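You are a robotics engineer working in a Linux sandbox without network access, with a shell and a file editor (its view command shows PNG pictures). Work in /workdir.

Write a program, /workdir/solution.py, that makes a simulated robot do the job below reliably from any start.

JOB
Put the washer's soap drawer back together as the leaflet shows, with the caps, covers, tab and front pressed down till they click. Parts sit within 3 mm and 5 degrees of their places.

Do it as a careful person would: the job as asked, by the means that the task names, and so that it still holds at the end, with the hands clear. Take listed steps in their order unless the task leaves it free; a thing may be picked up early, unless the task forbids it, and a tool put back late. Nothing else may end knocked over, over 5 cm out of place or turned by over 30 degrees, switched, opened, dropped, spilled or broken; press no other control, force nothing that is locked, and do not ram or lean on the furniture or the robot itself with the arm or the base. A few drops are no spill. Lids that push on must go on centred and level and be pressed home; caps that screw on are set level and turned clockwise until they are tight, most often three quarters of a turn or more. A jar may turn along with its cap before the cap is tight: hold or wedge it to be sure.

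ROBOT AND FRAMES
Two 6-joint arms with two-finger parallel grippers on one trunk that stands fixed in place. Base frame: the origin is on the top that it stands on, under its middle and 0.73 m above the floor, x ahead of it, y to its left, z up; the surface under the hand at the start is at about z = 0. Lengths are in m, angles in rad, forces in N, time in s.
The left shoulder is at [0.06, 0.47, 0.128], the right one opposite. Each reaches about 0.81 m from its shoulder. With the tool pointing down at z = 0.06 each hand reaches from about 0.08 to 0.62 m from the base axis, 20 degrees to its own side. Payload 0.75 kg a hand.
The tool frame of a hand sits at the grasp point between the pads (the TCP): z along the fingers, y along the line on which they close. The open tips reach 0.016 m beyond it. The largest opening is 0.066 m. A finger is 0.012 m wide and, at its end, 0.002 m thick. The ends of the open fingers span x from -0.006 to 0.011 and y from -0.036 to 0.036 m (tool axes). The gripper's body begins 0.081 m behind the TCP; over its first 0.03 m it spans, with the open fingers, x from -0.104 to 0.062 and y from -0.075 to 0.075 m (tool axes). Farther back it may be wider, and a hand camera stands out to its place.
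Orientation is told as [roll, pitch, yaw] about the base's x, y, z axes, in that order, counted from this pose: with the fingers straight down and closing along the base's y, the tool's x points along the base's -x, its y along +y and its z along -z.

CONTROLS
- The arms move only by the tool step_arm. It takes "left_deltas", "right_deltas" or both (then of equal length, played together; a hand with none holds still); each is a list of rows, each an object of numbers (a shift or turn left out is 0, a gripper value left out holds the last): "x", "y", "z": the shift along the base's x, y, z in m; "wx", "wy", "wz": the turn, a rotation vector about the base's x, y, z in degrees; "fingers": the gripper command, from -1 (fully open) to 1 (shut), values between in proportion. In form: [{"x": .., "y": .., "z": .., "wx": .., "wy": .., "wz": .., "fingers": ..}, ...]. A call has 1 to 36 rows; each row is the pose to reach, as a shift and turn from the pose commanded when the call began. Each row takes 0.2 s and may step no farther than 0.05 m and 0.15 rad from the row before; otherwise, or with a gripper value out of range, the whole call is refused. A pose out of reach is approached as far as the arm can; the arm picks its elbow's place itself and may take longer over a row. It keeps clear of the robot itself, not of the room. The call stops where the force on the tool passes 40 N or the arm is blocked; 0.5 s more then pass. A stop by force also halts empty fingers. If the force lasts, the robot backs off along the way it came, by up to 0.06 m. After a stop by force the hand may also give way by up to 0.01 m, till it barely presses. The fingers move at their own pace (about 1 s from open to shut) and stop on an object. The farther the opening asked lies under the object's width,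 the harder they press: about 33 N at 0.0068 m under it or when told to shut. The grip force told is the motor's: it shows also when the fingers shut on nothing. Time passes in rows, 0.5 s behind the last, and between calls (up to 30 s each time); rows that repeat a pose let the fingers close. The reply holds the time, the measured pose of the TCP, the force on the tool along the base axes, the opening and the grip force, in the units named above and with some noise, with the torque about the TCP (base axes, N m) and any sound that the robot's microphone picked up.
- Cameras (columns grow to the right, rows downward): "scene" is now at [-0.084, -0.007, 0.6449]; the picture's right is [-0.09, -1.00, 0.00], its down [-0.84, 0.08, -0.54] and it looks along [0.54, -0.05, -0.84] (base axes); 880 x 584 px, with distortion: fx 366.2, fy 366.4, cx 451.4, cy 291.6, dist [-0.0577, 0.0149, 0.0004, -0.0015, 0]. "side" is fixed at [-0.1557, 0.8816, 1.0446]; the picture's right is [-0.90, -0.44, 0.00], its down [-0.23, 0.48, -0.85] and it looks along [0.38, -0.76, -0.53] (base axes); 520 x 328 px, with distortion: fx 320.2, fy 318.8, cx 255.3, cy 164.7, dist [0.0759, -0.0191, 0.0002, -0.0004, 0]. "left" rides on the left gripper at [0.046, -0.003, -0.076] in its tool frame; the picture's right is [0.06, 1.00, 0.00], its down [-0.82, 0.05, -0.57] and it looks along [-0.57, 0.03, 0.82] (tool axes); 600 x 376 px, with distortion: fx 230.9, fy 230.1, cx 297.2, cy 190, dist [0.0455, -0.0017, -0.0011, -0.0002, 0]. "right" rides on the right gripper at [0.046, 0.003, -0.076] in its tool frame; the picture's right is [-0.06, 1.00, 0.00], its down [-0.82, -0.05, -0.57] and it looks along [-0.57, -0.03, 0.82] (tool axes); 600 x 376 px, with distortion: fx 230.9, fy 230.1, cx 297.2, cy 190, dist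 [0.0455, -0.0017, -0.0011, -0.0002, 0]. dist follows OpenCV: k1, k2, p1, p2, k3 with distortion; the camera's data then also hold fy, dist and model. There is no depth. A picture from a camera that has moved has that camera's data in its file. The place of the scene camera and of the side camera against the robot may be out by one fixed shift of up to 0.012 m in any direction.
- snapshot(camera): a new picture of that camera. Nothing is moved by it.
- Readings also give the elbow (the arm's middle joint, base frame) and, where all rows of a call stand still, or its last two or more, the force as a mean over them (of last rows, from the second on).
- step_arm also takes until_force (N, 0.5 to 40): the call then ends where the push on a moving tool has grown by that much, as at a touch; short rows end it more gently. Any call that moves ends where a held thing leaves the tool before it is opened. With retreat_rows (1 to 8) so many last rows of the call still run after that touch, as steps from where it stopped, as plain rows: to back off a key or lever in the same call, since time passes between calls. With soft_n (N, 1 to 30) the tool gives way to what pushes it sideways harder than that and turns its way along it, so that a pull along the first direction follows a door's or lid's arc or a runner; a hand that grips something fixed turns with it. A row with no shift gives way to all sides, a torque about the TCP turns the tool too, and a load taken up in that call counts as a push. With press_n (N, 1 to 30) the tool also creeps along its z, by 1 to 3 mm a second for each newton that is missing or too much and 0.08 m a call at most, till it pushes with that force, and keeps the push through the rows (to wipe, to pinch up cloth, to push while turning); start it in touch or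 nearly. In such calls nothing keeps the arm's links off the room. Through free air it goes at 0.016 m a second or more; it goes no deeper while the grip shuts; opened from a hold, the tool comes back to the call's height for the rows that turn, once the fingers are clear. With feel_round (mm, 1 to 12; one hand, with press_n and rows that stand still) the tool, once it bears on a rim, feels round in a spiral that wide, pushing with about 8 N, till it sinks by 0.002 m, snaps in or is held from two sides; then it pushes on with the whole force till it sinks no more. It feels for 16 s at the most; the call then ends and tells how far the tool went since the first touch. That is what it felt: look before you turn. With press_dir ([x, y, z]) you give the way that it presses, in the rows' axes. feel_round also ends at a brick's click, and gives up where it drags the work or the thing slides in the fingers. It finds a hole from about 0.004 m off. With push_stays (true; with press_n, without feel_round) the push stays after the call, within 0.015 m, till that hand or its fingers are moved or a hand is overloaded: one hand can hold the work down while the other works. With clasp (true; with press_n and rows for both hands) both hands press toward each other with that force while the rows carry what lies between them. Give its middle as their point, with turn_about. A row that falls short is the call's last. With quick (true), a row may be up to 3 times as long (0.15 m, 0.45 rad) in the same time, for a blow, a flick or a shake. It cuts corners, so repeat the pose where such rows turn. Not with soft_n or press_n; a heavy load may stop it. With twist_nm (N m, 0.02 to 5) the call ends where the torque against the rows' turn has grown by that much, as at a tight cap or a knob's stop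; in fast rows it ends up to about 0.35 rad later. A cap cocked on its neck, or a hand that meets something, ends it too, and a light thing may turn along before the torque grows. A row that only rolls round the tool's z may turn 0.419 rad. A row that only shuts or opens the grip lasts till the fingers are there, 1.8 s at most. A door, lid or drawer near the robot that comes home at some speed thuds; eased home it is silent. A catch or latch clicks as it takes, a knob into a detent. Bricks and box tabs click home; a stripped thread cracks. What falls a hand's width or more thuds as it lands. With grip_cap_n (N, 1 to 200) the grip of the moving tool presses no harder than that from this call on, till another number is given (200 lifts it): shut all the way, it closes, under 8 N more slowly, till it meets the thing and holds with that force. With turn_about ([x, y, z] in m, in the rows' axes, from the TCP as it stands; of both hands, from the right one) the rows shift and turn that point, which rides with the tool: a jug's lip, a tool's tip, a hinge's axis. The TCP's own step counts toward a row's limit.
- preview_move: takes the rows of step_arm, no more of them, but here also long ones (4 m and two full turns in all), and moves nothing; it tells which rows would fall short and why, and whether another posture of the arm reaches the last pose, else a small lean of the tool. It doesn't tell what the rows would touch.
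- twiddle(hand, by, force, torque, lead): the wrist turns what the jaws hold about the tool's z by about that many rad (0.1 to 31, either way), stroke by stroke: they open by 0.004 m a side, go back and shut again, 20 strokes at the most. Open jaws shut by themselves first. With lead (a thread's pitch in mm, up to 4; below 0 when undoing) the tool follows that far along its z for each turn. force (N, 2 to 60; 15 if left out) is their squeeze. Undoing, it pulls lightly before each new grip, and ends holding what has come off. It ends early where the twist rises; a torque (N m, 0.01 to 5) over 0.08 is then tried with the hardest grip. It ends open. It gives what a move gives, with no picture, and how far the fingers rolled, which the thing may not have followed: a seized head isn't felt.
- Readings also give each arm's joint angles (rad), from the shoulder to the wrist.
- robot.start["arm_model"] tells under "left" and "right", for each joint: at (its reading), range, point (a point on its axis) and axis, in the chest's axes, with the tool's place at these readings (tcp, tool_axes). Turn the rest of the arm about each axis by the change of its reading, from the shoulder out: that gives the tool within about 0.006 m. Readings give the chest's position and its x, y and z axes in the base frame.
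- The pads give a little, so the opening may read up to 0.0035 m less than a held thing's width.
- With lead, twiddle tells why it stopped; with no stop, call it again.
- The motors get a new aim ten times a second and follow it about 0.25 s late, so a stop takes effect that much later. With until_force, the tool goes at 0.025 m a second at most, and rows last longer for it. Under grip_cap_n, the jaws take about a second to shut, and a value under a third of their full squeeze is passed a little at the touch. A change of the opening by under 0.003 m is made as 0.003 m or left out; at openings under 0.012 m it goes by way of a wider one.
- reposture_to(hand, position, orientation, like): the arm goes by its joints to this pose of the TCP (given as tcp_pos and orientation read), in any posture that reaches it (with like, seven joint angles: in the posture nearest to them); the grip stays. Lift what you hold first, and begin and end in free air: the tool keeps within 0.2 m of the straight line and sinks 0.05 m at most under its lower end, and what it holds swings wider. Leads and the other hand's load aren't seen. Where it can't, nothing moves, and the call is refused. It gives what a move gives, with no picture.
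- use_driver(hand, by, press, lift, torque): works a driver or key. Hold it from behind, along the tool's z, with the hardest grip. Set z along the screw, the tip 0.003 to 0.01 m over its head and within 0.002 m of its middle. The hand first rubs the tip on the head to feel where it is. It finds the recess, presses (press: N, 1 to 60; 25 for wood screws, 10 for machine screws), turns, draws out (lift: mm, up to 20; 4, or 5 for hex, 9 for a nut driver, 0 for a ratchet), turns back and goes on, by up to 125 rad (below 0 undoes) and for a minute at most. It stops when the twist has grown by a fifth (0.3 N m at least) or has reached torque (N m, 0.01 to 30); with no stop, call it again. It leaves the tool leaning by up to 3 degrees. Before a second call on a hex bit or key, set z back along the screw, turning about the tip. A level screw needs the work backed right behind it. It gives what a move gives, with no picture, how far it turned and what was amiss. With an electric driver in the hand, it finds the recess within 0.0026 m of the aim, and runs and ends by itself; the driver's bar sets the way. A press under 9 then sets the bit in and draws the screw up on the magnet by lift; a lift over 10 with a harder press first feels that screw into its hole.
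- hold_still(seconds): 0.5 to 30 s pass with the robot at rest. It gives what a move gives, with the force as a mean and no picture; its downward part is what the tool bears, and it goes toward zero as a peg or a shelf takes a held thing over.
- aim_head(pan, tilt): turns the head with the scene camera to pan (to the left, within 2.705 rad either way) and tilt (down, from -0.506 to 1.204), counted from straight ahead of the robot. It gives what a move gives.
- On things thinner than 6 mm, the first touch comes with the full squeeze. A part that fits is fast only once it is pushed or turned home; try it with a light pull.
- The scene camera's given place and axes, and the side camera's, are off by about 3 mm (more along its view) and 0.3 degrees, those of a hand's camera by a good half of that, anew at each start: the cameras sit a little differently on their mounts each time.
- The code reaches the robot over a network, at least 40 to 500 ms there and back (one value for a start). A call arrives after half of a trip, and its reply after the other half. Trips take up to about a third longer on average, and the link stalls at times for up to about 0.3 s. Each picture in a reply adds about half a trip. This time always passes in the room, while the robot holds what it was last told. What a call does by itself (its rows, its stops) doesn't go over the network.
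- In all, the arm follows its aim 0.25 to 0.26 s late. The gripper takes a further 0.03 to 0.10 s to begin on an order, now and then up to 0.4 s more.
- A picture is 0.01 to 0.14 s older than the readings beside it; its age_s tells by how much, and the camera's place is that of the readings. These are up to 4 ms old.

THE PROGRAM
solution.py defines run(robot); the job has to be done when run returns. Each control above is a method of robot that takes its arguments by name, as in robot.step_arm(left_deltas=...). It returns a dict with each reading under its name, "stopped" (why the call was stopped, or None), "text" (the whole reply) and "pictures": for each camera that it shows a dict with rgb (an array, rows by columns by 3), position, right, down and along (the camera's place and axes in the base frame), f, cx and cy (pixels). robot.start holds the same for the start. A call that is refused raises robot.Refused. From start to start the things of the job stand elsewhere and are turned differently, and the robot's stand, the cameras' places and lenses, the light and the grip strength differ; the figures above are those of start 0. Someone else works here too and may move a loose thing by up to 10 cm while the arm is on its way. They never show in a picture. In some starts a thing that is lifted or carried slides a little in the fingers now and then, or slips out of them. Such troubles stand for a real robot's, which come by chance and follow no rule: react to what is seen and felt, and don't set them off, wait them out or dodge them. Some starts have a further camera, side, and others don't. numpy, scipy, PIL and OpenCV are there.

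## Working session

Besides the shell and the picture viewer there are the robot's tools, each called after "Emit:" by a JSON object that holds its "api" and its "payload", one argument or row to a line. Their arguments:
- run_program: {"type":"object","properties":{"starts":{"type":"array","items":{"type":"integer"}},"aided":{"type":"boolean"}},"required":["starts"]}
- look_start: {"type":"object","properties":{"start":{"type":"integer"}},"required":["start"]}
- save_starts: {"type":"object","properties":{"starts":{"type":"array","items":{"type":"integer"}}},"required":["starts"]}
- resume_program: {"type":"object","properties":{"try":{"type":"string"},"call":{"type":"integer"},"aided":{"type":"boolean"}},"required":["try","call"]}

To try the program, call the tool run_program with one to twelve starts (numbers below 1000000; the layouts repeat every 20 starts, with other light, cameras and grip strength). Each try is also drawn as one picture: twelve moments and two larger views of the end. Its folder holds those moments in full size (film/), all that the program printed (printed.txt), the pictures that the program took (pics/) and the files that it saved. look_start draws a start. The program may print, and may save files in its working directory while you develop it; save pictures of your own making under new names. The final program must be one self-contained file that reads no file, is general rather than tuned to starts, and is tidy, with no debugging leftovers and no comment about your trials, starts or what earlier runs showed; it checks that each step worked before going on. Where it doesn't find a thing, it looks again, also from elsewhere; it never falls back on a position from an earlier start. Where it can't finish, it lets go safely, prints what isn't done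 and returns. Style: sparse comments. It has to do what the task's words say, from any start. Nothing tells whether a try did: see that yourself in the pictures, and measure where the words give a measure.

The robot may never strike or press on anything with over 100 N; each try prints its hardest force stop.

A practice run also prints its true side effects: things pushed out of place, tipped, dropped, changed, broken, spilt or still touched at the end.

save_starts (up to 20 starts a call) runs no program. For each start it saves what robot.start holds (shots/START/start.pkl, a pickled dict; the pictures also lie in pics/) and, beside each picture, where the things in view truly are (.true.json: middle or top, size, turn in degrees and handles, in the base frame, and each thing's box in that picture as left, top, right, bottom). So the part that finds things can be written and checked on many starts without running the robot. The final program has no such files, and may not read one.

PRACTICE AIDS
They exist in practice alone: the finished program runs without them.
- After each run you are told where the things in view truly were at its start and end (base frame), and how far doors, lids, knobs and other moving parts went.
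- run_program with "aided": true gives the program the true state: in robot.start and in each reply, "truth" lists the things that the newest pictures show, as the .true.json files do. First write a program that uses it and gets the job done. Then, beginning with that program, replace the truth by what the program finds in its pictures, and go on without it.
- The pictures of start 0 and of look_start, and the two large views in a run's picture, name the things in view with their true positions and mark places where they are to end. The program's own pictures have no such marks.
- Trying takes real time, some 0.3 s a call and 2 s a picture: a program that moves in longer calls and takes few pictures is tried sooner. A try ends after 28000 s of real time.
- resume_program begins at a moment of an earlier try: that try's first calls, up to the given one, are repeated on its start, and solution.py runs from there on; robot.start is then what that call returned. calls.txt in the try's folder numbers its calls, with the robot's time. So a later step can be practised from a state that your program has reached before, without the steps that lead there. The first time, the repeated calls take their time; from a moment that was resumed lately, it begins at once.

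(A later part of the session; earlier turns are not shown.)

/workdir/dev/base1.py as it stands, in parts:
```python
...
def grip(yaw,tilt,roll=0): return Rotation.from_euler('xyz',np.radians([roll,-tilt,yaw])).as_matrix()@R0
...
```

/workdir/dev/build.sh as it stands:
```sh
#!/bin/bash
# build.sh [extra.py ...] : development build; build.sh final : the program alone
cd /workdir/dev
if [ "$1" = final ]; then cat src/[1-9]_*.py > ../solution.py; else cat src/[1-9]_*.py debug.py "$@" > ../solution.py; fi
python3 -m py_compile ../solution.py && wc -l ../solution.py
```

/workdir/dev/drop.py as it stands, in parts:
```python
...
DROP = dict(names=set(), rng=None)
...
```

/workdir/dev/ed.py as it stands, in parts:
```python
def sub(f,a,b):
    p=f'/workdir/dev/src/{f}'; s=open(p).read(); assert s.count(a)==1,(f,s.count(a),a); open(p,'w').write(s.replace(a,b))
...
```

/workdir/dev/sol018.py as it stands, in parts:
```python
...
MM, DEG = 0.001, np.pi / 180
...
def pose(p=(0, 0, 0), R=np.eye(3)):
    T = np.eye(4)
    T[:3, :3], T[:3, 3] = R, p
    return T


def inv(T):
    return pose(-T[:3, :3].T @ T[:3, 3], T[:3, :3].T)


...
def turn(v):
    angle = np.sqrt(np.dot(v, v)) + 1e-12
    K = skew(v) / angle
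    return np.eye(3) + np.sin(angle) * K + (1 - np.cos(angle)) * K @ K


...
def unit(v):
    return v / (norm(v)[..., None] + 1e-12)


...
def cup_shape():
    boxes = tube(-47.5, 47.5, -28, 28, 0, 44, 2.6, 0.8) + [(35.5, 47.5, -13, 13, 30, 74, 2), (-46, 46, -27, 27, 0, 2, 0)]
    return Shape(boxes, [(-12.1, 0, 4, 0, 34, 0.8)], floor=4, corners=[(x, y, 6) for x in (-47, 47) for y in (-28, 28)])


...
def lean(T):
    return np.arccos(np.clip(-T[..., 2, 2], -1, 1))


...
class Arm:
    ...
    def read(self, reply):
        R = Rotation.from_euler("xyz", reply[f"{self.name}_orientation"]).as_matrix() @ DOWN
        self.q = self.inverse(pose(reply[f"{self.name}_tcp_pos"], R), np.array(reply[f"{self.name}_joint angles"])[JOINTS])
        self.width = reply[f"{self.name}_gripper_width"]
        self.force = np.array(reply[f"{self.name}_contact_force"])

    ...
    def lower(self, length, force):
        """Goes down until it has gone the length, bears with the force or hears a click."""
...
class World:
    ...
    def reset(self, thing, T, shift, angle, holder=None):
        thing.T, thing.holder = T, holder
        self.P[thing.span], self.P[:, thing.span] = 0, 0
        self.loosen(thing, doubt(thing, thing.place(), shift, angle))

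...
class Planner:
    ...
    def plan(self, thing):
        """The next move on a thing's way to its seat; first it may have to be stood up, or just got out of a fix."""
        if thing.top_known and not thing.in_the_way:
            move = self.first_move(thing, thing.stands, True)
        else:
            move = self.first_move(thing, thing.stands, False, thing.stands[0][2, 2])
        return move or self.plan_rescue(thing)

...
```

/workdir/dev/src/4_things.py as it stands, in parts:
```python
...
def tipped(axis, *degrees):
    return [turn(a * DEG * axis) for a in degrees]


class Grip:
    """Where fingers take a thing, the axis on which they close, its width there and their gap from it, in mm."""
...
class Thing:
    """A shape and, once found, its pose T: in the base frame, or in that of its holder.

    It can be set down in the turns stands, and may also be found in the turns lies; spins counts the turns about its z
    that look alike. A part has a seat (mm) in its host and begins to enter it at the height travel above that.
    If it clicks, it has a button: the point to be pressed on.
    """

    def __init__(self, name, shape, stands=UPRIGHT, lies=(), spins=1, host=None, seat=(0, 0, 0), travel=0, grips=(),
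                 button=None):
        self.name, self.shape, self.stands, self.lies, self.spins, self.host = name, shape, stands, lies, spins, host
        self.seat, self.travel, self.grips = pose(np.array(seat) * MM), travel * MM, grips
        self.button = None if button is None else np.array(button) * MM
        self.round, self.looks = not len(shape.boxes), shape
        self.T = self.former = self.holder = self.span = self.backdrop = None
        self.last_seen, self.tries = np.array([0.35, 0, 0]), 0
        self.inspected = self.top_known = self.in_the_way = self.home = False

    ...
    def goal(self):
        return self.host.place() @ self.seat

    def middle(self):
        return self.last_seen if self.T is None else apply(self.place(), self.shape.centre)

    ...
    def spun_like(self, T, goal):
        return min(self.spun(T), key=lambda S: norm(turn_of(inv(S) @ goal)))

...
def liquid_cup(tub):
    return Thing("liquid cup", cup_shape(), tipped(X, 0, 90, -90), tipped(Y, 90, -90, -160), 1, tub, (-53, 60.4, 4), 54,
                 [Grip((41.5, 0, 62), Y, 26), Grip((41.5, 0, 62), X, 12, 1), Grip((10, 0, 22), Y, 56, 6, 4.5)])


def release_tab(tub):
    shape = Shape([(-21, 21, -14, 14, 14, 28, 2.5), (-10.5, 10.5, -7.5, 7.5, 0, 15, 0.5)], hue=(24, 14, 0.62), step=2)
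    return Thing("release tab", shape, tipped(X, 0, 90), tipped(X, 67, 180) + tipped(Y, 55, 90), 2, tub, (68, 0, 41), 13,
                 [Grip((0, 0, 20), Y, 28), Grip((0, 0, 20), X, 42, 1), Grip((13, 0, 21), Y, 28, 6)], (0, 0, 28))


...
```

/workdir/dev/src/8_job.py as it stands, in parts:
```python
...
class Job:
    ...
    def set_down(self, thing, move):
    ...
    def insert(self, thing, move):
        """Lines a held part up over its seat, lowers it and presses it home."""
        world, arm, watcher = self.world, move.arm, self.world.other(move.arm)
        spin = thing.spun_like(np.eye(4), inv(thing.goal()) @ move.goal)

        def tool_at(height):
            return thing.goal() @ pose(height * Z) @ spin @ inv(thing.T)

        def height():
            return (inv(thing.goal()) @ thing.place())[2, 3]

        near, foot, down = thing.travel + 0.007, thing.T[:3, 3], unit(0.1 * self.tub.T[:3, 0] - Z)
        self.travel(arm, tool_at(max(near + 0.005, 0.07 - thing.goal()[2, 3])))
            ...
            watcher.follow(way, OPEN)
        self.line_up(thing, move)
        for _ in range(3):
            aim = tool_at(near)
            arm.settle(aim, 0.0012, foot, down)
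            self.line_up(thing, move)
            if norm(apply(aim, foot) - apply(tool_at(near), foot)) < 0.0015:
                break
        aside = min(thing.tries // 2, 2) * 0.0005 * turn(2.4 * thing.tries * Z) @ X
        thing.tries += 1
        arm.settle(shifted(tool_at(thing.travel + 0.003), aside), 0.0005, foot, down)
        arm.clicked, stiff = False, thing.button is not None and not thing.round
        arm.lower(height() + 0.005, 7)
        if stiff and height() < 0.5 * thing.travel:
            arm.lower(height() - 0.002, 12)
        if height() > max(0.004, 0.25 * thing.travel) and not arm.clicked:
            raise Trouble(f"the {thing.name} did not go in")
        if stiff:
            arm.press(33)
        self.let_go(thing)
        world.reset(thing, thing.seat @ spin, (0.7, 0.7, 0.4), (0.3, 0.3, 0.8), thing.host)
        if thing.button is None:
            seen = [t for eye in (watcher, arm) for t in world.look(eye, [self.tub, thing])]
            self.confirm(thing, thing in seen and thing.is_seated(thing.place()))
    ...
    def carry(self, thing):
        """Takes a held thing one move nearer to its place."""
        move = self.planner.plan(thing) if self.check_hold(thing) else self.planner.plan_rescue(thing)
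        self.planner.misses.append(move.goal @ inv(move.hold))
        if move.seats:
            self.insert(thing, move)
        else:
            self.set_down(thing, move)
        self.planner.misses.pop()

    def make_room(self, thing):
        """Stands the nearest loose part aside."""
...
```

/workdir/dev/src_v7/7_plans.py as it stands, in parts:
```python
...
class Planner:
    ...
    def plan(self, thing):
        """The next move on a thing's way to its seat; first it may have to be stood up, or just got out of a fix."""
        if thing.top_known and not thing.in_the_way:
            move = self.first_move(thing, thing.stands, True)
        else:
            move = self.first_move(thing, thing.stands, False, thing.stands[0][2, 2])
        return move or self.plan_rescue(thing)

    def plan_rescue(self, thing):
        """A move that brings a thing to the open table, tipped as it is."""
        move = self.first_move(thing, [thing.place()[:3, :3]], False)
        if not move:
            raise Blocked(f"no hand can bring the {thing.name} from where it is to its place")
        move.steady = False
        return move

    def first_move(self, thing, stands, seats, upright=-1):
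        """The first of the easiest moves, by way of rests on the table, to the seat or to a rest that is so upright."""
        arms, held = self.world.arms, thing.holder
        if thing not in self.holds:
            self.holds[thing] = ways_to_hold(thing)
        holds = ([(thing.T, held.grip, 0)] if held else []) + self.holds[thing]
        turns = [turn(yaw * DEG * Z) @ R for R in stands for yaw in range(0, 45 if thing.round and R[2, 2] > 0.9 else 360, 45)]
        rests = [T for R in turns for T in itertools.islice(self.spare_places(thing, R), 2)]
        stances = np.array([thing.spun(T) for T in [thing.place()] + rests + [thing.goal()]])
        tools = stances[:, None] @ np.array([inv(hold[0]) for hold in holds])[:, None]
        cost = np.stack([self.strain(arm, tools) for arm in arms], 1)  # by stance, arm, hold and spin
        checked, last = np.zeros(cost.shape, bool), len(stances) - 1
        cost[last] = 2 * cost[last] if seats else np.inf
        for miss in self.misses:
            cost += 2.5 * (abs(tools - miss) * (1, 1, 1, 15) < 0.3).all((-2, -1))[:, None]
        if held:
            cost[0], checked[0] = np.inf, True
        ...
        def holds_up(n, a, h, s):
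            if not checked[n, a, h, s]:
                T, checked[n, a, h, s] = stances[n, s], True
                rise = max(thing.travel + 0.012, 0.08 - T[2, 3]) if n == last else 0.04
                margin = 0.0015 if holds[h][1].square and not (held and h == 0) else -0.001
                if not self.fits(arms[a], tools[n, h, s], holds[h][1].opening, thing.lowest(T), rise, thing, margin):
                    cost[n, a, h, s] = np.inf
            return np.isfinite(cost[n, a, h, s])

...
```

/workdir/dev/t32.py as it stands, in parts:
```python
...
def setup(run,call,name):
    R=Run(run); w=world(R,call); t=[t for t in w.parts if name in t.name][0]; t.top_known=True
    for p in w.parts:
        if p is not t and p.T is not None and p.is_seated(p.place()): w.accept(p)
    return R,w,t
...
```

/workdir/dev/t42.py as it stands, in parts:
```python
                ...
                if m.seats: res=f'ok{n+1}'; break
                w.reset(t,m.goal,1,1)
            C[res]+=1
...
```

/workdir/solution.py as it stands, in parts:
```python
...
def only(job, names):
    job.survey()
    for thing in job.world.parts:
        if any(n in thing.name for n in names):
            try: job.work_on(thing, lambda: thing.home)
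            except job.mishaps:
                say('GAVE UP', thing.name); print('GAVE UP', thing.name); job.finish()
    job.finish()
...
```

```bash
cd /workdir; cat dev/ed.py; cat > /tmp/e.py <<'EOF'
exec(open('/workdir/dev/ed.py').read())
sub('4_things.py','''    If it clicks, it has a button: the point to be pressed on.
''','''    If it clicks, it has a button: the point to be pressed on. Its seat may have a funnel, so many mm wide.
''')
sub('4_things.py','''                 button=None):''','''                 button=None, funnel=0):''')
sub('4_things.py','''        self.button = None if button is None else np.array(button) * MM
''','''        self.button, self.funnel = None if button is None else np.array(button) * MM, funnel * MM
''')
sub('4_things.py','''    return Thing("liquid cup", cup_shape(), tipped(X, 0, 90, -90), tipped(Y, 90, -90, -160), 1, tub, (-53, 60.4, 4), 54,
''','''    return Thing("liquid cup", cup_shape(), tipped(X, 0, 90, -90) + tipped(Y, 90, -90), tipped(Y, -160), 1,
                 tub, (-53, 60.4, 4), 54,
''')
sub('4_things.py','''                 [Grip((0, 0, 20), Y, 28), Grip((0, 0, 20), X, 42, 1), Grip((13, 0, 21), Y, 28, 6)], (0, 0, 28))
''','''                 [Grip((0, 0, 20), Y, 28), Grip((0, 0, 20), X, 42, 1), Grip((13, 0, 21), Y, 28, 6), Grip((0, 0, 6), X, 21, 6),
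                  Grip((0, 0, 6), Y, 15, 6)], (0, 0, 28), 3)
''')
sub('7_plans.py','''        if thing.top_known and not thing.in_the_way:
            move = self.first_move(thing, thing.stands, True)
        else:
            move = self.first_move(thing, thing.stands, False, thing.stands[0][2, 2])
        return move or self.plan_rescue(thing)
''','''        if thing.top_known and not thing.in_the_way:
            move = self.first_move(thing, thing.stands, True)
            if not move and thing.button is None:
                move = self.first_move(thing, thing.stands, True, short=0.02)
        else:
            move = self.first_move(thing, thing.stands, False, thing.stands[0][2, 2])
        return move or self.plan_rescue(thing)
''')
sub('7_plans.py','''    def first_move(self, thing, stands, seats, upright=-1):
        """The first of the easiest moves, by way of rests on the table, to the seat or to a rest that is so upright."""
''','''    def first_move(self, thing, stands, seats, upright=-1, short=0.0):
        """The first of the easiest moves, by way of rests on the table, to the seat or to a rest that is so upright.

        A part may be let go so far short of its seat, to slide the rest of the way.
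        """
''')
sub('7_plans.py','''rests + [thing.goal()]])''','''rests + [thing.goal() @ pose(short * Z)]])''')
sub('7_plans.py','''max(thing.travel + 0.012, 0.08 - T[2, 3])''','''max(thing.travel + 0.012 - short, 0.08 - T[2, 3])''')
sub('8_job.py','''        spin = thing.spun_like(np.eye(4), inv(thing.goal()) @ move.goal)
''','''        end = inv(thing.goal()) @ move.goal
        spin, short = thing.spun_like(np.eye(4), end), 0.025 * (end[2, 3] > 0.01)
''')
sub('8_job.py','''        aside = min(thing.tries // 2, 2) * 0.0005 * turn(2.4 * thing.tries * Z) @ X
''','''        # Bearing down drives the hand outward, so it aims at the near side of a funnel.
        aside = 0.55 * thing.funnel * unit((arm.shoulder - thing.middle()) * (1, 1, 0))
        aside += min(thing.tries // 2, 2) * 0.0005 * turn(2.4 * thing.tries * Z) @ X
''')
sub('8_job.py','''        arm.lower(height() + 0.005, 7)
''','''        arm.lower(height() - (short or -0.005), 7)
''')
sub('8_job.py','''        if height() > max(0.004, 0.25 * thing.travel) and not arm.clicked:''','''        if height() > max(0.004, 0.25 * thing.travel, short + 0.003) and not arm.clicked:''')
EOF
python3 /tmp/e.py; export OMP_NUM_THREADS=1; python3 dev/t42.py 018_start1031 8 "right gate" tab > v/c1.txt 2>&1 & python3 dev/t42.py 018_start1031 8 cup > v/c2.txt 2>&1; wait; cat v/c1.txt v/c2.txt | cut -c1-200;  python3 dev/t32.py "018_start1031:359:right gate" 2>&1 | tail -1
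```

```text
def sub(f,a,b):
    p=f'/workdir/dev/src/{f}'; s=open(p).read(); assert s.count(a)==1,(f,s.count(a),a); open(p,'w').write(s.replace(a,b))
def span(f,a,b,new):
    """replace from the start of a up to (not including) b"""
    p=f'/workdir/dev/src/{f}'; s=open(p).read(); assert s.count(a)==1,(f,s.count(a),a); i=s.index(a); j=s.index(b,i+1); open(p,'w').write(s[:i]+new+s[j:])
right gate 0 [ 0. 86.  0.] {'blocked': 1, 'ok2': 7} b(40,-34 gap 5)
right gate 1 [0. 0. 0.] {'ok1': 8}
right gate 2 [ 0. 35.  0.] {'ok1': 8}
right gate 3 [ 0. 65.  0.] {'blocked': 1, 'ok1': 4, 'ok2': 3} b(49,-25 gap 5)
right gate 4 [  0. 105.   0.] {'blocked': 4, 'ok2': 4} b(39,-22 gap 5) b(49,-28 gap 12) b(39,-33 gap 14) b(38,-36 gap 6)
right gate 5 [90.  0.  0.] {'loop': 5, 'ok1': 1, 'ok2': 2} l(47,-30 gap 15) l(31,-32 gap 8) l(44,-18 gap 6) l(45,-22 gap 2)
release tab 0 [0. 0. 0.] {'ok1': 8}
release tab 1 [90.  0.  0.] {'ok2': 5, 'ok3': 3}
release tab 2 [67.  0.  0.] {'ok1': 1, 'ok2': 7}
release tab 3 [-180.   -0.   -0.] {'loop': 3, 'ok3': 4, 'ok4': 1} l(30,-37 gap 60) l(29,-24 gap 52) l(35,-26 gap 51)
release tab 4 [ 0. 55.  0.] {'blocked': 2, 'ok1': 1, 'ok2': 5} b(41,-27 gap 9) b(47,-19 gap 8)
release tab 5 [ 0. 90.  0.] {'loop': 1, 'ok2': 3, 'ok3': 4} l(34,-36 gap 60)
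liquid cup 0 [0. 0. 0.] {'ok1': 8}
liquid cup 1 [90.  0.  0.] {'blocked': 2, 'ok3': 6} b(28,-23 gap 11) b(36,-21 gap 4)
liquid cup 2 [-90.   0.   0.] {'ok2': 1, 'ok3': 7}
liquid cup 3 [ 0. 90.  0.] {'ok2': 2, 'ok3': 6}
liquid cup 4 [  0. -90.   0.] {'ok2': 7, 'ok3': 1}
liquid cup 5 [  -0. -160.   -0.] {'ok3': 8}
  plan right False [ 0.  0. 63.] [0. 1. 0.] lean 1 -> 2 up 0.1
```

```bash
cd /workdir; cat > /tmp/e.py <<'EOF'
exec(open('/workdir/dev/ed.py').read())
sub('4_things.py','''shape, tipped(X, 0, 90), tipped(X, 67, 180) + tipped(Y, 55, 90), 2,''','''shape, tipped(X, 0, 90, 180), tipped(X, 67) + tipped(Y, 55, 90), 2,''')
sub('8_job.py','''            self.set_down(thing, move)
        self.planner.misses.pop()
''','''            self.set_down(thing, move)
        if move.steady:
            self.planner.misses.pop()
''')
EOF
python3 /tmp/e.py; sed -i 's/^                w.reset(t,m.goal,1,1)$/                w.reset(t,m.goal,1,1); pl.misses+=[m.goal@inv(m.hold)]*(not m.steady)/; s/res=.loop.$/res="loop"; pl.misses=[]/' dev/t42.py; export OMP_NUM_THREADS=1; python3 dev/t42.py 018_start1031 10 tab > v/c1.txt 2>&1 & 
cat > dev/t43.py <<'EOF'
import sys; ARGS=sys.argv[1:]; sys.argv=sys.argv[:1]
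exec(open('/workdir/dev/t32.py').read())
for a in ARGS:
    run,call,name=a.split(':'); R,w,t=setup(run,int(call),name); pl=Planner(w); print(a)
    for n in range(5):
        c=time.process_time()
        try: m=pl.plan(t)
        except Blocked as e: print('  ',e); break
        a,b=m.start@inv(m.hold),m.goal@inv(m.hold); print('  ',m.arm.name,m.seats,m.steady,m.grip.point*1000,f'lean {lean(a)/DEG:.0f} -> {lean(b)/DEG:.0f} up {m.goal[2,2]:.1f}',m.goal[:3,3]*1000,f'cpu {time.process_time()-c:.1f}')
        if m.seats: break
        w.reset(t,m.goal,1,1); pl.misses+=[m.goal@inv(m.hold)]*(not m.steady)
EOF
python3 dev/t43.py "018_start1031:359:right gate" "018_start1021:510:tab"; wait; cat v/c1.txt | cut -c1-200
```

```text
018_start1031:359:right gate
   right False True [ 0.  0. 63.] lean 1 -> 2 up 0.1 [144.61 -40.39   2.43] cpu 3.2
   right True True [ 0.  0. 42.] lean 30 -> 56 up 1.0 [ 460.5  -124.56   24.18] cpu 3.1
018_start1021:510:tab
   right False True [ 0.  0. 20.] lean 2 -> 4 up -1.0 [170. -90.  28.] cpu 3.5
   right False True [ 0.  0. 20.] lean 52 -> 38 up 0.0 [170. -76.  14.] cpu 0.9
   right False True [ 0.  0. 20.] lean 58 -> 32 up 1.0 [170. -90.   0.] cpu 0.2
   right True True [ 0.  0. 20.] lean 8 -> 8 up 1.0 [450.54 -68.72  40.94] cpu 0.1
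release tab 0 [0. 0. 0.] {'ok1': 10}
release tab 1 [90.  0.  0.] {'ok2': 3, 'ok3': 7}
release tab 2 [-180.   -0.   -0.] {'ok3': 4, 'ok4': 6}
release tab 3 [67.  0.  0.] {'blocked': 1, 'ok1': 1, 'ok2': 6, 'ok3': 2} b(39,-31 gap 22)
release tab 4 [ 0. 55.  0.] {'ok1': 3, 'ok2': 7}
release tab 5 [ 0. 90.  0.] {'loop': 1, 'ok2': 6, 'ok3': 1, 'ok5': 2} l(30,-43 gap 60)
```

```bash
cd /workdir; cat dev/drop.py; cat > dev/x34.py <<'EOF'
_fm = Planner.first_move
def fm(s, thing, stands, seats, upright=-1, short=0.0):
    if seats and not short and 'right gate' in thing.name: return None
    return _fm(s, thing, stands, seats, upright, short)
Planner.first_move = fm
def main(job):
    DROP['rng'] = rng = np.random.default_rng(int(abs(job.arms[0].q.sum()) * 1e7) % 2 ** 31)
    DROP['names'] = {'right gate', 'release tab'}
    only(job, ['right gate', 'tab'])
EOF
dev/build.sh drop.py x34.py; cp solution.py dev/sol020.py
```

```text
# dev: let parts fall at a random point of a carry
DROP = dict(names=set(), rng=None)
_follow = Arm.follow
def follow(arm, poses, width=None):
    t = arm.held
    if t and t.name in DROP['names'] and len(poses) > 8 and DROP["rng"].random() < 0.95:
        DROP['names'].discard(t.name)
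        _follow(arm, poses[:int(len(poses) * DROP['rng'].uniform(0.2, 1.05))], width)
        say('NOTE DROP', t.name, t.middle() * 1000)
        arm.set_fingers(arm.width + 0.008); arm.set_fingers(0); arm.slipped = True
        raise Trouble('dropped')
    _follow(arm, poses, width)
Arm.follow = follow
def with_drops(job, k=4):
    DROP['rng'] = rng = np.random.default_rng(int(abs(job.arms[0].q.sum()) * 1e7) % 2 ** 31)
    DROP['names'] = set(rng.choice([t.name for t in job.world.parts], k, replace=False))
    only(job, ['cap', 'cover', 'gate', 'cup', 'tab', 'panel'])
1931 ../solution.py
```

Emit:
{"api": "run_program", "payload": {
  "starts": [1041,1042,1043,1046,1049,1051,1054,1055],
  "aided": true
}}

```text
start 1041: the program ran to its end; ended at 373 s after 153 calls; force stops 0; side effects: none; picture: runs/020_start1041/film.png
truly, at the start (base frame, m): soap drawer tub middle [0.375, -0.065, 0.029], turned -90.0 degrees; flow gate middle [0.395, -0.368, 0.044], turned -81.0 degrees; flow gate middle [0.348, -0.375, 0.044], turned -81.0 degrees; liquid soap cup middle [0.31, -0.265, 0.045], turned -81.0 degrees; long siphon cap middle [0.292, 0.245, 0.029], turned -90.0 degrees; bleach cover middle [0.405, 0.233, 0.021], turned -90.0 degrees; long siphon cap middle [0.292, 0.185, 0.029], turned -90.0 degrees; softener cover middle [0.405, 0.137, 0.021], turned -90.0 degrees; short siphon cap middle [0.292, 0.125, 0.026], turned -90.0 degrees; release tab middle [0.291, -0.384, 0.024], turned -81.0 degrees; drawer front panel middle [0.447, -0.305, 0.049], turned -81.0 degrees; small drying mat middle [0.37, 0.185, 0.004], turned -90.0 degrees; ribbed drying mat middle [0.364, -0.317, 0.012], turned -81.0 degrees; soap drawer leaflet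 middle [0.618, -0.099, 0.133], turned -93.0 degrees
truly, at the end (base frame, m): soap drawer tub middle [0.375, -0.065, 0.029], turned -90.0 degrees; flow gate middle [0.456, -0.126, 0.04], turned 90.0 degrees; flow gate middle [0.338, -0.379, 0.044], turned -83.0 degrees; liquid soap cup middle [0.287, -0.276, 0.045], turned -90.0 degrees; long siphon cap middle [0.292, 0.245, 0.029], turned -90.0 degrees; bleach cover middle [0.405, 0.233, 0.021], turned -90.0 degrees; long siphon cap middle [0.292, 0.185, 0.029], turned -90.0 degrees; softener cover middle [0.405, 0.137, 0.021], turned -90.0 degrees; short siphon cap middle [0.292, 0.125, 0.026], turned -90.0 degrees; release tab middle [0.169, -0.091, 0.014], turned 90.0 degrees; drawer front panel middle [0.438, -0.311, 0.049], turned -83.0 degrees; small drying mat middle [0.37, 0.185, 0.004], turned -90.0 degrees; ribbed drying mat middle [0.355, -0.322, 0.012], turned -83.0 degrees; soap drawer leaflet middle [0.618, -0.099, 0.133], turned -93.0 degrees
GAVE UP release tab

start 1042: the program ran to its end; ended at 677 s after 319 calls; force stops 0; side effects: none; picture: runs/020_start1042/film.png
truly, at the start (base frame, m): soap drawer tub middle [0.375, -0.065, 0.029], turned -90.0 degrees; flow gate middle [0.393, -0.38, 0.044], turned -90.0 degrees; flow gate middle [0.346, -0.38, 0.044], turned -90.0 degrees; liquid soap cup middle [0.325, -0.265, 0.045], turned -90.0 degrees; long siphon cap middle [0.292, 0.245, 0.029], turned -90.0 degrees; bleach cover middle [0.405, 0.233, 0.021], turned -90.0 degrees; long siphon cap middle [0.292, 0.185, 0.029], turned -90.0 degrees; softener cover middle [0.405, 0.137, 0.021], turned -90.0 degrees; short siphon cap middle [0.292, 0.125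, 0.026], turned -90.0 degrees; release tab middle [0.288, -0.38, 0.024], turned -90.0 degrees; drawer front panel middle [0.454, -0.325, 0.049], turned -90.0 degrees; small drying mat middle [0.37, 0.185, 0.004], turned -90.0 degrees; soap drawer leaflet middle [0.619, -0.005, 0.133], turned -94.0 degrees; ribbed drying mat middle [0.37, -0.325, 0.012], turned -90.0 degrees
truly, at the end (base frame, m): soap drawer tub middle [0.375, -0.065, 0.029], turned -90.0 degrees; flow gate middle [0.456, -0.125, 0.04], turned 90.0 degrees; flow gate middle [0.338, -0.383, 0.044], turned -91.0 degrees; liquid soap cup middle [0.319, -0.267, 0.045], turned -91.0 degrees; long siphon cap middle [0.292, 0.245, 0.029], turned -90.0 degrees; bleach cover middle [0.405, 0.233, 0.021], turned -90.0 degrees; long siphon cap middle [0.292, 0.185, 0.029], turned -90.0 degrees; softener cover middle [0.405, 0.137, 0.021], turned -90.0 degrees; short siphon cap middle [0.292, 0.125, 0.026], turned -90.0 degrees; release tab middle [0.43, -0.132, 0.018], turned 88.0 degrees; drawer front panel middle [0.447, -0.329, 0.049], turned -91.0 degrees; ribbed drying mat middle [0.363, -0.328, 0.012], turned -91.0 degrees; small drying mat middle [0.37, 0.185, 0.004], turned -90.0 degrees
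GAVE UP release tab

start 1043: the program ran to its end; ended at 370 s after 175 calls; force stops 0; side effects: none; picture: runs/020_start1043/film.png
truly, at the start (base frame, m): soap drawer tub middle [0.375, -0.065, 0.029], turned -90.0 degrees; flow gate middle [0.394, -0.38, 0.044], turned -91.0 degrees; flow gate middle [0.347, -0.379, 0.044], turned -91.0 degrees; liquid soap cup middle [0.327, -0.264, 0.045], turned -91.0 degrees; long siphon cap middle [0.287, 0.238, 0.029], turned -88.0 degrees; bleach cover middle [0.4, 0.231, 0.021], turned -88.0 degrees; long siphon cap middle [0.289, 0.178, 0.029], turned -88.0 degrees; softener cover middle [0.404, 0.135, 0.021], turned -88.0 degrees; short siphon cap middle [0.292, 0.118, 0.026], turned -88.0 degrees; release tab middle [0.289, -0.379, 0.024], turned -91.0 degrees; drawer front panel middle [0.456, -0.325, 0.049], turned -91.0 degrees; small drying mat middle [0.367, 0.181, 0.004], turned -88.0 degrees; ribbed drying mat middle [0.371, -0.325, 0.012], turned -91.0 degrees; soap drawer leaflet middle [0.629, -0.081, 0.133], turned -93.0 degrees
truly, at the end (base frame, m): soap drawer tub middle [0.375, -0.066, 0.029], turned -90.0 degrees; flow gate middle [0.455, -0.127, 0.04], turned 90.0 degrees; flow gate middle [0.339, -0.383, 0.044], turned -91.0 degrees; liquid soap cup middle [0.321, -0.274, 0.045], turned -91.0 degrees; long siphon cap middle [0.287, 0.238, 0.029], turned -88.0 degrees; bleach cover middle [0.4, 0.231, 0.021], turned -88.0 degrees; long siphon cap middle [0.289, 0.178, 0.029], turned -88.0 degrees; softener cover middle [0.404, 0.135, 0.021], turned -88.0 degrees; short siphon cap middle [0.292, 0.118, 0.026], turned -88.0 degrees; release tab middle [0.443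, -0.067, 0.055], turned 91.0 degrees; drawer front panel middle [0.448, -0.33, 0.049], turned -91.0 degrees; ribbed drying mat middle [0.364, -0.328, 0.012], turned -91.0 degrees; small drying mat middle [0.367, 0.181, 0.004], turned -88.0 degrees

start 1046: the program ran to its end; ended at 505 s after 199 calls; force stops 0; side effects: none; picture: runs/020_start1046/film.png
truly, at the start (base frame, m): soap drawer tub middle [0.375, -0.065, 0.029], turned -90.0 degrees; flow gate middle [0.398, -0.375, 0.044], turned -86.0 degrees; flow gate middle [0.351, -0.378, 0.044], turned -86.0 degrees; liquid soap cup middle [0.323, -0.265, 0.045], turned -86.0 degrees; long siphon cap middle [0.29, 0.241, 0.029], turned -92.0 degrees; bleach cover middle [0.402, 0.226, 0.021], turned -92.0 degrees; long siphon cap middle [0.288, 0.181, 0.029], turned -92.0 degrees; softener cover middle [0.4, 0.13, 0.021], turned -92.0 degrees; short siphon cap middle [0.286, 0.121, 0.026], turned -92.0 degrees; release tab middle [0.293, -0.382, 0.024], turned -86.0 degrees; drawer front panel middle [0.456, -0.316, 0.049], turned -86.0 degrees; small drying mat middle [0.366, 0.179, 0.004], turned -92.0 degrees; ribbed drying mat middle [0.371, -0.322, 0.012], turned -86.0 degrees; soap drawer leaflet middle [0.636, -0.082, 0.133], turned -91.0 degrees
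truly, at the end (base frame, m): soap drawer tub middle [0.377, -0.068, 0.029], turned -90.0 degrees; flow gate middle [0.458, -0.129, 0.04], turned 90.0 degrees; flow gate middle [0.337, -0.382, 0.044], turned -87.0 degrees; liquid soap cup middle [0.312, -0.268, 0.045], turned -88.0 degrees; long siphon cap middle [0.29, 0.241, 0.029], turned -92.0 degrees; bleach cover middle [0.402, 0.226, 0.021], turned -92.0 degrees; long siphon cap middle [0.288, 0.181, 0.029], turned -92.0 degrees; softener cover middle [0.4, 0.13, 0.021], turned -92.0 degrees; short siphon cap middle [0.286, 0.121, 0.026], turned -92.0 degrees; release tab middle [0.445, -0.068, 0.055], turned -91.0 degrees; drawer front panel middle [0.133, -0.233, 0.041], turned -91.0 degrees; ribbed drying mat middle [0.359, -0.326, 0.012], turned -87.0 degrees; small drying mat middle [0.366, 0.179, 0.004], turned -92.0 degrees

start 1049: the program ran to its end; ended at 322 s after 135 calls; force stops 0; side effects: none; picture: runs/020_start1049/film.png
truly, at the start (base frame, m): soap drawer tub middle [0.375, -0.065, 0.029], turned -90.0 degrees; flow gate middle [0.393, -0.38, 0.044], turned -90.0 degrees; flow gate middle [0.346, -0.38, 0.044], turned -90.0 degrees; liquid soap cup middle [0.325, -0.265, 0.045], turned -90.0 degrees; long siphon cap middle [0.286, 0.239, 0.029], turned -90.0 degrees; bleach cover middle [0.399, 0.226, 0.021], turned -90.0 degrees; long siphon cap middle [0.286, 0.179, 0.029], turned -90.0 degrees; softener cover middle [0.399, 0.13, 0.021], turned -90.0 degrees; short siphon cap middle [0.285, 0.119, 0.026], turned -90.0 degrees; release tab middle [0.288, -0.38, 0.024], turned -90.0 degrees; drawer front panel middle [0.455, -0.325, 0.049], turned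 -90.0 degrees; small drying mat middle [0.364, 0.179, 0.004], turned -90.0 degrees; ribbed drying mat middle [0.37, -0.325, 0.012], turned -90.0 degrees; soap drawer leaflet middle [0.617, -0.008, 0.133], turned -91.0 degrees
truly, at the end (base frame, m): soap drawer tub middle [0.375, -0.066, 0.029], turned -90.0 degrees; flow gate middle [0.457, -0.126, 0.04], turned 90.0 degrees; flow gate middle [0.338, -0.381, 0.044], turned -91.0 degrees; liquid soap cup middle [0.319, -0.266, 0.045], turned -91.0 degrees; long siphon cap middle [0.286, 0.239, 0.029], turned -90.0 degrees; bleach cover middle [0.399, 0.226, 0.021], turned -90.0 degrees; long siphon cap middle [0.286, 0.179, 0.029], turned -90.0 degrees; softener cover middle [0.399, 0.13, 0.021], turned -90.0 degrees; short siphon cap middle [0.285, 0.119, 0.026], turned -90.0 degrees; release tab middle [0.443, -0.066, 0.055], turned -90.0 degrees; drawer front panel middle [0.448, -0.327, 0.049], turned -91.0 degrees; ribbed drying mat middle [0.363, -0.327, 0.012], turned -91.0 degrees; small drying mat middle [0.364, 0.179, 0.004], turned -90.0 degrees

start 1051: the program ran to its end; ended at 440 s after 199 calls; force stops 0; side effects: none; picture: runs/020_start1051/film.png
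truly, at the start (base frame, m): soap drawer tub middle [0.375, -0.065, 0.029], turned -90.0 degrees; flow gate middle [0.391, -0.367, 0.044], turned -86.0 degrees; flow gate middle [0.345, -0.371, 0.044], turned -86.0 degrees; liquid soap cup middle [0.315, -0.258, 0.045], turned -86.0 degrees; long siphon cap middle [0.292, 0.245, 0.029], turned -90.0 degrees; bleach cover middle [0.405, 0.233, 0.021], turned -90.0 degrees; long siphon cap middle [0.292, 0.185, 0.029], turned -90.0 degrees; softener cover middle [0.405, 0.137, 0.021], turned -90.0 degrees; short siphon cap middle [0.292, 0.125, 0.026], turned -90.0 degrees; release tab middle [0.287, -0.375, 0.024], turned -86.0 degrees; drawer front panel middle [0.449, -0.308, 0.049], turned -86.0 degrees; ribbed drying mat middle [0.364, -0.314, 0.012], turned -86.0 degrees; small drying mat middle [0.37, 0.185, 0.004], turned -90.0 degrees; soap drawer leaflet middle [0.625, -0.027, 0.133], turned -87.0 degrees
truly, at the end (base frame, m): soap drawer tub middle [0.371, -0.067, 0.029], turned -91.0 degrees; flow gate middle [0.451, -0.128, 0.04], turned -91.0 degrees; flow gate middle [0.346, -0.38, 0.021], turned -22.0 degrees; liquid soap cup middle [0.307, -0.284, 0.045], turned -81.0 degrees; long siphon cap middle [0.292, 0.245, 0.029], turned -90.0 degrees; bleach cover middle [0.405, 0.233, 0.021], turned -90.0 degrees; long siphon cap middle [0.292, 0.185, 0.029], turned -90.0 degrees; softener cover middle [0.405, 0.137, 0.021], turned -90.0 degrees; short siphon cap middle [0.292, 0.125, 0.026], turned -90.0 degrees; release tab middle [0.439, -0.068, 0.055], turned -91.0 degrees; drawer front panel middle [0.445, -0.316, 0.053], turned -85.0 degrees; ribbed drying mat middle [0.357, -0.351, 0.012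], turned -85.0 degrees; small drying mat middle [0.37, 0.185, 0.004], turned -90.0 degrees

start 1054: the program ran to its end; ended at 347 s after 175 calls; force stops 0; side effects: none; picture: runs/020_start1054/film.png
truly, at the start (base frame, m): soap drawer tub middle [0.375, -0.065, 0.029], turned -90.0 degrees; flow gate middle [0.393, -0.38, 0.044], turned -90.0 degrees; flow gate middle [0.346, -0.38, 0.044], turned -90.0 degrees; liquid soap cup middle [0.325, -0.265, 0.045], turned -90.0 degrees; long siphon cap middle [0.292, 0.245, 0.029], turned -90.0 degrees; bleach cover middle [0.405, 0.233, 0.021], turned -90.0 degrees; long siphon cap middle [0.292, 0.185, 0.029], turned -90.0 degrees; softener cover middle [0.405, 0.137, 0.021], turned -90.0 degrees; short siphon cap middle [0.292, 0.125, 0.026], turned -90.0 degrees; release tab middle [0.288, -0.38, 0.024], turned -90.0 degrees; drawer front panel middle [0.455, -0.325, 0.049], turned -90.0 degrees; small drying mat middle [0.37, 0.185, 0.004], turned -90.0 degrees; ribbed drying mat middle [0.37, -0.325, 0.012], turned -90.0 degrees; soap drawer leaflet middle [0.618, -0.132, 0.133], turned -93.0 degrees
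truly, at the end (base frame, m): soap drawer tub middle [0.375, -0.067, 0.029], turned -91.0 degrees; flow gate middle [0.456, -0.128, 0.04], turned 89.0 degrees; flow gate middle [0.338, -0.382, 0.044], turned -91.0 degrees; liquid soap cup middle [0.131, -0.232, 0.037], turned 1.0 degrees; long siphon cap middle [0.292, 0.245, 0.029], turned -90.0 degrees; bleach cover middle [0.405, 0.233, 0.021], turned -90.0 degrees; long siphon cap middle [0.292, 0.185, 0.029], turned -90.0 degrees; softener cover middle [0.405, 0.137, 0.021], turned -90.0 degrees; short siphon cap middle [0.292, 0.125, 0.026], turned -90.0 degrees; release tab middle [0.443, -0.067, 0.055], turned -90.0 degrees; drawer front panel middle [0.447, -0.329, 0.049], turned -91.0 degrees; ribbed drying mat middle [0.363, -0.327, 0.012], turned -91.0 degrees; small drying mat middle [0.37, 0.185, 0.004], turned -90.0 degrees; soap drawer leaflet middle [0.618, -0.132, 0.133], turned -93.0 degrees

start 1055: the program ran to its end; ended at 637 s after 298 calls; force stops 0; side effects: none; picture: runs/020_start1055/film.png
truly, at the start (base frame, m): soap drawer tub middle [0.375, -0.065, 0.029], turned -90.0 degrees; flow gate middle [0.396, -0.365, 0.044], turned -82.0 degrees; flow gate middle [0.35, -0.372, 0.044], turned -82.0 degrees; liquid soap cup middle [0.313, -0.261, 0.045], turned -82.0 degrees; long siphon cap middle [0.292, 0.245, 0.029], turned -90.0 degrees; bleach cover middle [0.405, 0.233, 0.021], turned -90.0 degrees; long siphon cap middle [0.292, 0.185, 0.029], turned -90.0 degrees; softener cover middle [0.405, 0.137, 0.021], turned -90.0 degrees; short siphon cap middle [0.292, 0.125, 0.026], turned -90.0 degrees; release tab middle [0.292, -0.38, 0.024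], turned -82.0 degrees; drawer front panel middle [0.449, -0.302, 0.049], turned -82.0 degrees; ribbed drying mat middle [0.365, -0.314, 0.012], turned -82.0 degrees; small drying mat middle [0.37, 0.185, 0.004], turned -90.0 degrees; soap drawer leaflet middle [0.621, -0.068, 0.133], turned -92.0 degrees
truly, at the end (base frame, m): soap drawer tub middle [0.375, -0.065, 0.029], turned -90.0 degrees; flow gate middle [0.496, -0.182, 0.01], turned -20.0 degrees; flow gate middle [0.34, -0.374, 0.044], turned -83.0 degrees; liquid soap cup middle [0.305, -0.263, 0.045], turned -83.0 degrees; long siphon cap middle [0.292, 0.245, 0.029], turned -90.0 degrees; bleach cover middle [0.405, 0.233, 0.021], turned -90.0 degrees; long siphon cap middle [0.292, 0.185, 0.029], turned -90.0 degrees; softener cover middle [0.405, 0.137, 0.021], turned -90.0 degrees; short siphon cap middle [0.292, 0.125, 0.026], turned -90.0 degrees; release tab middle [0.283, -0.381, 0.024], turned -83.0 degrees; drawer front panel middle [0.132, -0.233, 0.041], turned -90.0 degrees; ribbed drying mat middle [0.357, -0.317, 0.012], turned -83.0 degrees; small drying mat middle [0.37, 0.185, 0.004], turned -90.0 degrees
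GAVE UP right gate
GAVE UP release tab
```

```bash
cd /workdir; for s in 1041 1042 1055; do echo == $s; grep -n "PLAN\|HOME\|TROUBLE\|DROP\|FAILED\|GAVE\|MAKE" runs/020_start$s/debug.txt | cut -d: -f2- | cut -c1-135 | awk 'NR<=34'; done
```

```text
== 1041
[21 69s] PLAN right gate right seat  cost 0 pick yaw 99 lean 4; goal yaw 90 lean 0 cpu 21
[30 85s] PLAN right gate right seat held cost 0 pick yaw 99 lean 2; goal yaw 90 lean 0 cpu 21
[31 88s] NOTE DROP right gate [ 416.6 -265.9  133.6]
[33 91s] TROUBLE dropped
[37 103s]   find FAILED right right gate 99/0.85/6/1.0 99/0.83/6/1.0 98/0.83/5/1.0 99/0.82/5/1.0 cpu 36
[39 116s] PLAN right gate right table  cost 2 pick yaw 3 lean 2; goal yaw 90 lean 2 cpu 48
[52 153s] PLAN right gate right table held cost 3 pick yaw 3 lean 7; goal yaw 90 lean 3 cpu 49
[60 169s] PLAN right gate right seat  cost 32 pick yaw 90 lean 54; goal yaw 180 lean 32 cpu 49
[71 190s] PLAN right gate right seat held cost 32 pick yaw 90 lean 53; goal yaw 180 lean 32 cpu 50
[95 236s] HOME right gate
[101 256s] PLAN release tab right seat  cost 8 pick yaw 8 lean 8; goal yaw 0 lean 8 cpu 53
[109 267s] PLAN release tab right seat held cost 8 pick yaw 7 lean 7; goal yaw 0 lean 8 cpu 53
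[110 270s] NOTE DROP release tab [ 354.6 -243.4  108.5]
[112 274s] TROUBLE dropped
[116 281s] PLAN release tab right table  cost 4 pick yaw -94 lean 9; goal yaw 135 lean 4 cpu 65
[125 310s] PLAN release tab right table held cost 4 pick yaw -93 lean 10; goal yaw 135 lean 4 cpu 68
[134 334s] PLAN release tab right table  cost 38 pick yaw 45 lean 52; goal yaw 90 lean 38 cpu 69
[144 355s] PLAN release tab right table held cost 44 pick yaw 45 lean 51; goal yaw 90 lean 44 cpu 69
[153 373s] PLAN release tab right table  cost 32 pick yaw 90 lean 58; goal yaw 90 lean 32 cpu 70
[153 373s] TROUBLE the right hand finds no way
[153 373s] TROUBLE the right hand finds no way
[153 373s] TROUBLE the right hand finds no way
[153 373s] TROUBLE the right hand finds no way
[153 373s] TROUBLE the right hand finds no way
[153 373s] TROUBLE the right hand finds no way
[153 373s] TROUBLE the right hand finds no way
[153 373s] TROUBLE the right hand finds no way
[153 373s] TROUBLE the right hand finds no way
[153 373s] TROUBLE the right hand finds no way
[153 373s] TROUBLE the right hand finds no way
[153 373s] TROUBLE the right hand finds no way
[153 373s] TROUBLE the right hand finds no way
[153 373s] TROUBLE the right hand finds no way
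[153 373s] TROUBLE the right hand finds no way
== 1042
[21 67s] PLAN right gate right seat  cost 0 pick yaw 90 lean 4; goal yaw 90 lean 0 cpu 21
[32 88s] PLAN right gate right seat held cost 0 pick yaw 90 lean 2; goal yaw 90 lean 0 cpu 21
[33 91s] NOTE DROP right gate [ 400.6 -340.9  152.2]
[35 94s] TROUBLE dropped
[39 107s] PLAN right gate right rescue  cost 10 pick yaw 92 lean 10; goal yaw 92 lean 10 cpu 27
[63 158s] PLAN right gate right seat  cost 32 pick yaw 94 lean 58; goal yaw -90 lean 32 cpu 31
[76 188s] PLAN right gate right seat held cost 32 pick yaw 94 lean 58; goal yaw -90 lean 32 cpu 32
[85 210s] TROUBLE the right gate has slid in the fingers
[87 212s] PLAN right gate right seat held cost 30 pick yaw -90 lean 28; goal yaw -90 lean 30 cpu 33
[111 248s] HOME right gate
[116 263s] PLAN release tab right seat  cost 8 pick yaw -1 lean 8; goal yaw -0 lean 8 cpu 36
[124 274s] PLAN release tab right seat held cost 9 pick yaw -1 lean 7; goal yaw -0 lean 9 cpu 36
[125 278s] NOTE DROP release tab [ 426.6 -103.3  104. ]
[127 282s] TROUBLE dropped
[129 286s]   find FAILED scene release tab 37/0.00/0/1.0 34/0.00/0/1.0 34/0.00/0/1.0 34/0.00/0/1.0 cpu 36
[131 290s]   find FAILED right release tab 78/0.84/3/-0.6 76/0.84/3/-0.6 57/0.96/3/-0.8 73/0.83/3/-0.6 cpu 43
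[133 300s]   find FAILED right release tab 68/0.96/5/0.8 64/0.88/5/0.9 62/0.92/5/0.9 63/0.87/4/0.9 cpu 49
[135 311s]   find FAILED scene release tab 37/0.00/0/1.0 35/0.00/0/1.0 35/0.00/0/1.0 35/0.00/0/1.0 cpu 50
[137 315s]   find FAILED right release tab 58/0.96/4/-0.8 70/0.85/3/-0.6 71/0.85/3/-0.6 77/0.80/3/-0.8 cpu 56
[139 326s]   find FAILED right release tab 68/0.88/4/0.8 68/0.88/3/0.8 62/0.79/2/0.9 79/0.84/2/-0.8 cpu 62
[141 336s]   find FAILED scene release tab 37/0.00/0/1.0 36/0.00/0/1.0 cpu 62
[143 338s]   find FAILED scene release tab 39/0.00/0/1.0 43/0.00/0/1.0 cpu 62
[145 340s]   find FAILED scene release tab 36/0.00/0/1.0 44/0.00/0/1.0 cpu 62
[147 344s]   find FAILED right release tab 68/0.51/0/-1.0 68/0.51/0/-1.0 43/0.47/0/1.0 43/0.47/0/1.0 cpu 63
[149 348s]   find FAILED right release tab 0/0.00/0/1.0 cpu 64
[151 352s]   find FAILED left release tab 0/0.00/0/1.0 cpu 64
[153 356s]   find FAILED right release tab 57/0.00/0/1.0 cpu 64
[155 359s]   find FAILED right release tab 0/0.00/0/1.0 cpu 64
[157 362s]   find FAILED left release tab 0/0.00/0/1.0 cpu 64
[157 362s] TROUBLE the release tab is not in sight
[157 362s] MAKE_ROOM release tab
[161 370s]   find FAILED scene release tab 37/0.00/0/1.0 cpu 65
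[163 375s]   find FAILED left release tab 0/0.00/0/1.0 cpu 65
[165 380s]   find FAILED left release tab 0/0.00/0/1.0 cpu 65
== 1055
[4 8s]   find FAILED scene release tab 50/0.52/0/1.0 45/0.51/0/1.0 49/0.49/0/1.0 45/0.49/0/1.0 cpu 9
[19 63s]   find FAILED scene release tab 46/0.51/0/1.0 46/0.50/0/1.0 51/0.49/0/1.0 51/0.45/0/1.0 cpu 20
[21 66s] PLAN right gate right seat  cost 0 pick yaw 98 lean 3; goal yaw 90 lean 0 cpu 21
[30 81s] PLAN right gate right seat held cost 0 pick yaw 98 lean 2; goal yaw 90 lean 0 cpu 22
[31 84s] NOTE DROP right gate [ 441.7 -167.6  132.2]
[33 86s] TROUBLE dropped
[35 91s]   find FAILED scene release tab 50/0.45/0/1.0 43/0.44/0/1.0 46/0.41/0/1.0 50/0.38/0/1.0 cpu 28
[37 99s]   find FAILED right right gate 98/0.85/6/1.0 101/0.83/6/1.0 100/0.83/6/1.0 105/0.82/5/1.0 cpu 36
[39 111s]   find FAILED right right gate 73/0.92/9/1.0 74/0.91/9/1.0 73/0.91/8/1.0 72/0.92/8/1.0 cpu 44
[41 123s]   find FAILED scene release tab 45/0.47/0/1.0 44/0.46/0/1.0 55/0.45/0/1.0 55/0.44/0/1.0 cpu 50
[43 130s]   find FAILED right right gate 101/0.84/5/1.0 92/0.82/5/1.0 101/0.81/5/1.0 91/0.81/5/1.0 cpu 57
[45 141s]   find FAILED right right gate 78/0.93/10/1.0 77/0.92/9/1.0 76/0.92/9/1.0 82/0.88/8/1.0 cpu 64
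[49 154s]   find FAILED right right gate 102/0.72/3/1.0 102/0.73/3/1.0 103/0.72/3/1.0 102/0.71/2/1.0 cpu 65
[53 159s]   find FAILED right right gate 100/0.75/3/1.0 103/0.32/0/1.0 82/0.26/0/1.0 105/0.24/0/-0.3 cpu 67
[57 163s]   find FAILED right right gate 99/0.72/3/1.0 99/0.69/3/1.0 101/0.67/2/1.0 101/0.69/2/1.0 cpu 68
[61 171s] TROUBLE no hand can bring the right gate from where it is to its place
[61 171s] MAKE_ROOM right gate
[64 178s]   find FAILED scene release tab 48/0.50/0/1.0 44/0.47/0/1.0 42/0.47/0/1.0 44/0.46/0/1.0 cpu 74
[66 182s] PLAN front panel right table  cost 0 pick yaw 97 lean 1; goal yaw 90 lean 0 cpu 84
[77 210s] PLAN front panel right table held cost 0 pick yaw 97 lean 4; goal yaw 90 lean 0 cpu 84
[88 230s]   find FAILED scene release tab 41/0.44/0/1.0 53/0.42/0/1.0 41/0.44/0/1.0 51/0.41/0/1.0 cpu 86
[90 234s] TROUBLE no hand can bring the right gate from where it is to its place
[90 234s] MAKE_ROOM right gate
[92 240s]   find FAILED scene release tab 47/0.51/0/1.0 47/0.50/0/1.0 42/0.46/0/1.0 41/0.43/0/1.0 cpu 90
[94 246s] TROUBLE no hand can bring the right gate from where it is to its place
[94 246s] MAKE_ROOM right gate
[96 252s]   find FAILED scene release tab 43/0.46/0/1.0 44/0.45/0/1.0 51/0.43/0/1.0 53/0.42/0/1.0 cpu 95
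[98 258s] TROUBLE no hand can bring the right gate from where it is to its place
[98 258s] MAKE_ROOM right gate
[100 264s]   find FAILED scene release tab 48/0.51/0/1.0 47/0.51/0/1.0 41/0.46/0/1.0 42/0.46/0/1.0 cpu 100
[102 270s] TROUBLE no hand can bring the right gate from where it is to its place
[102 270s] MAKE_ROOM right gate
[104 276s]   find FAILED scene release tab 48/0.51/0/1.0 47/0.47/0/1.0 42/0.46/0/1.0 43/0.42/0/1.0 cpu 104
[106 282s] TROUBLE no hand can bring the right gate from where it is to its place
```

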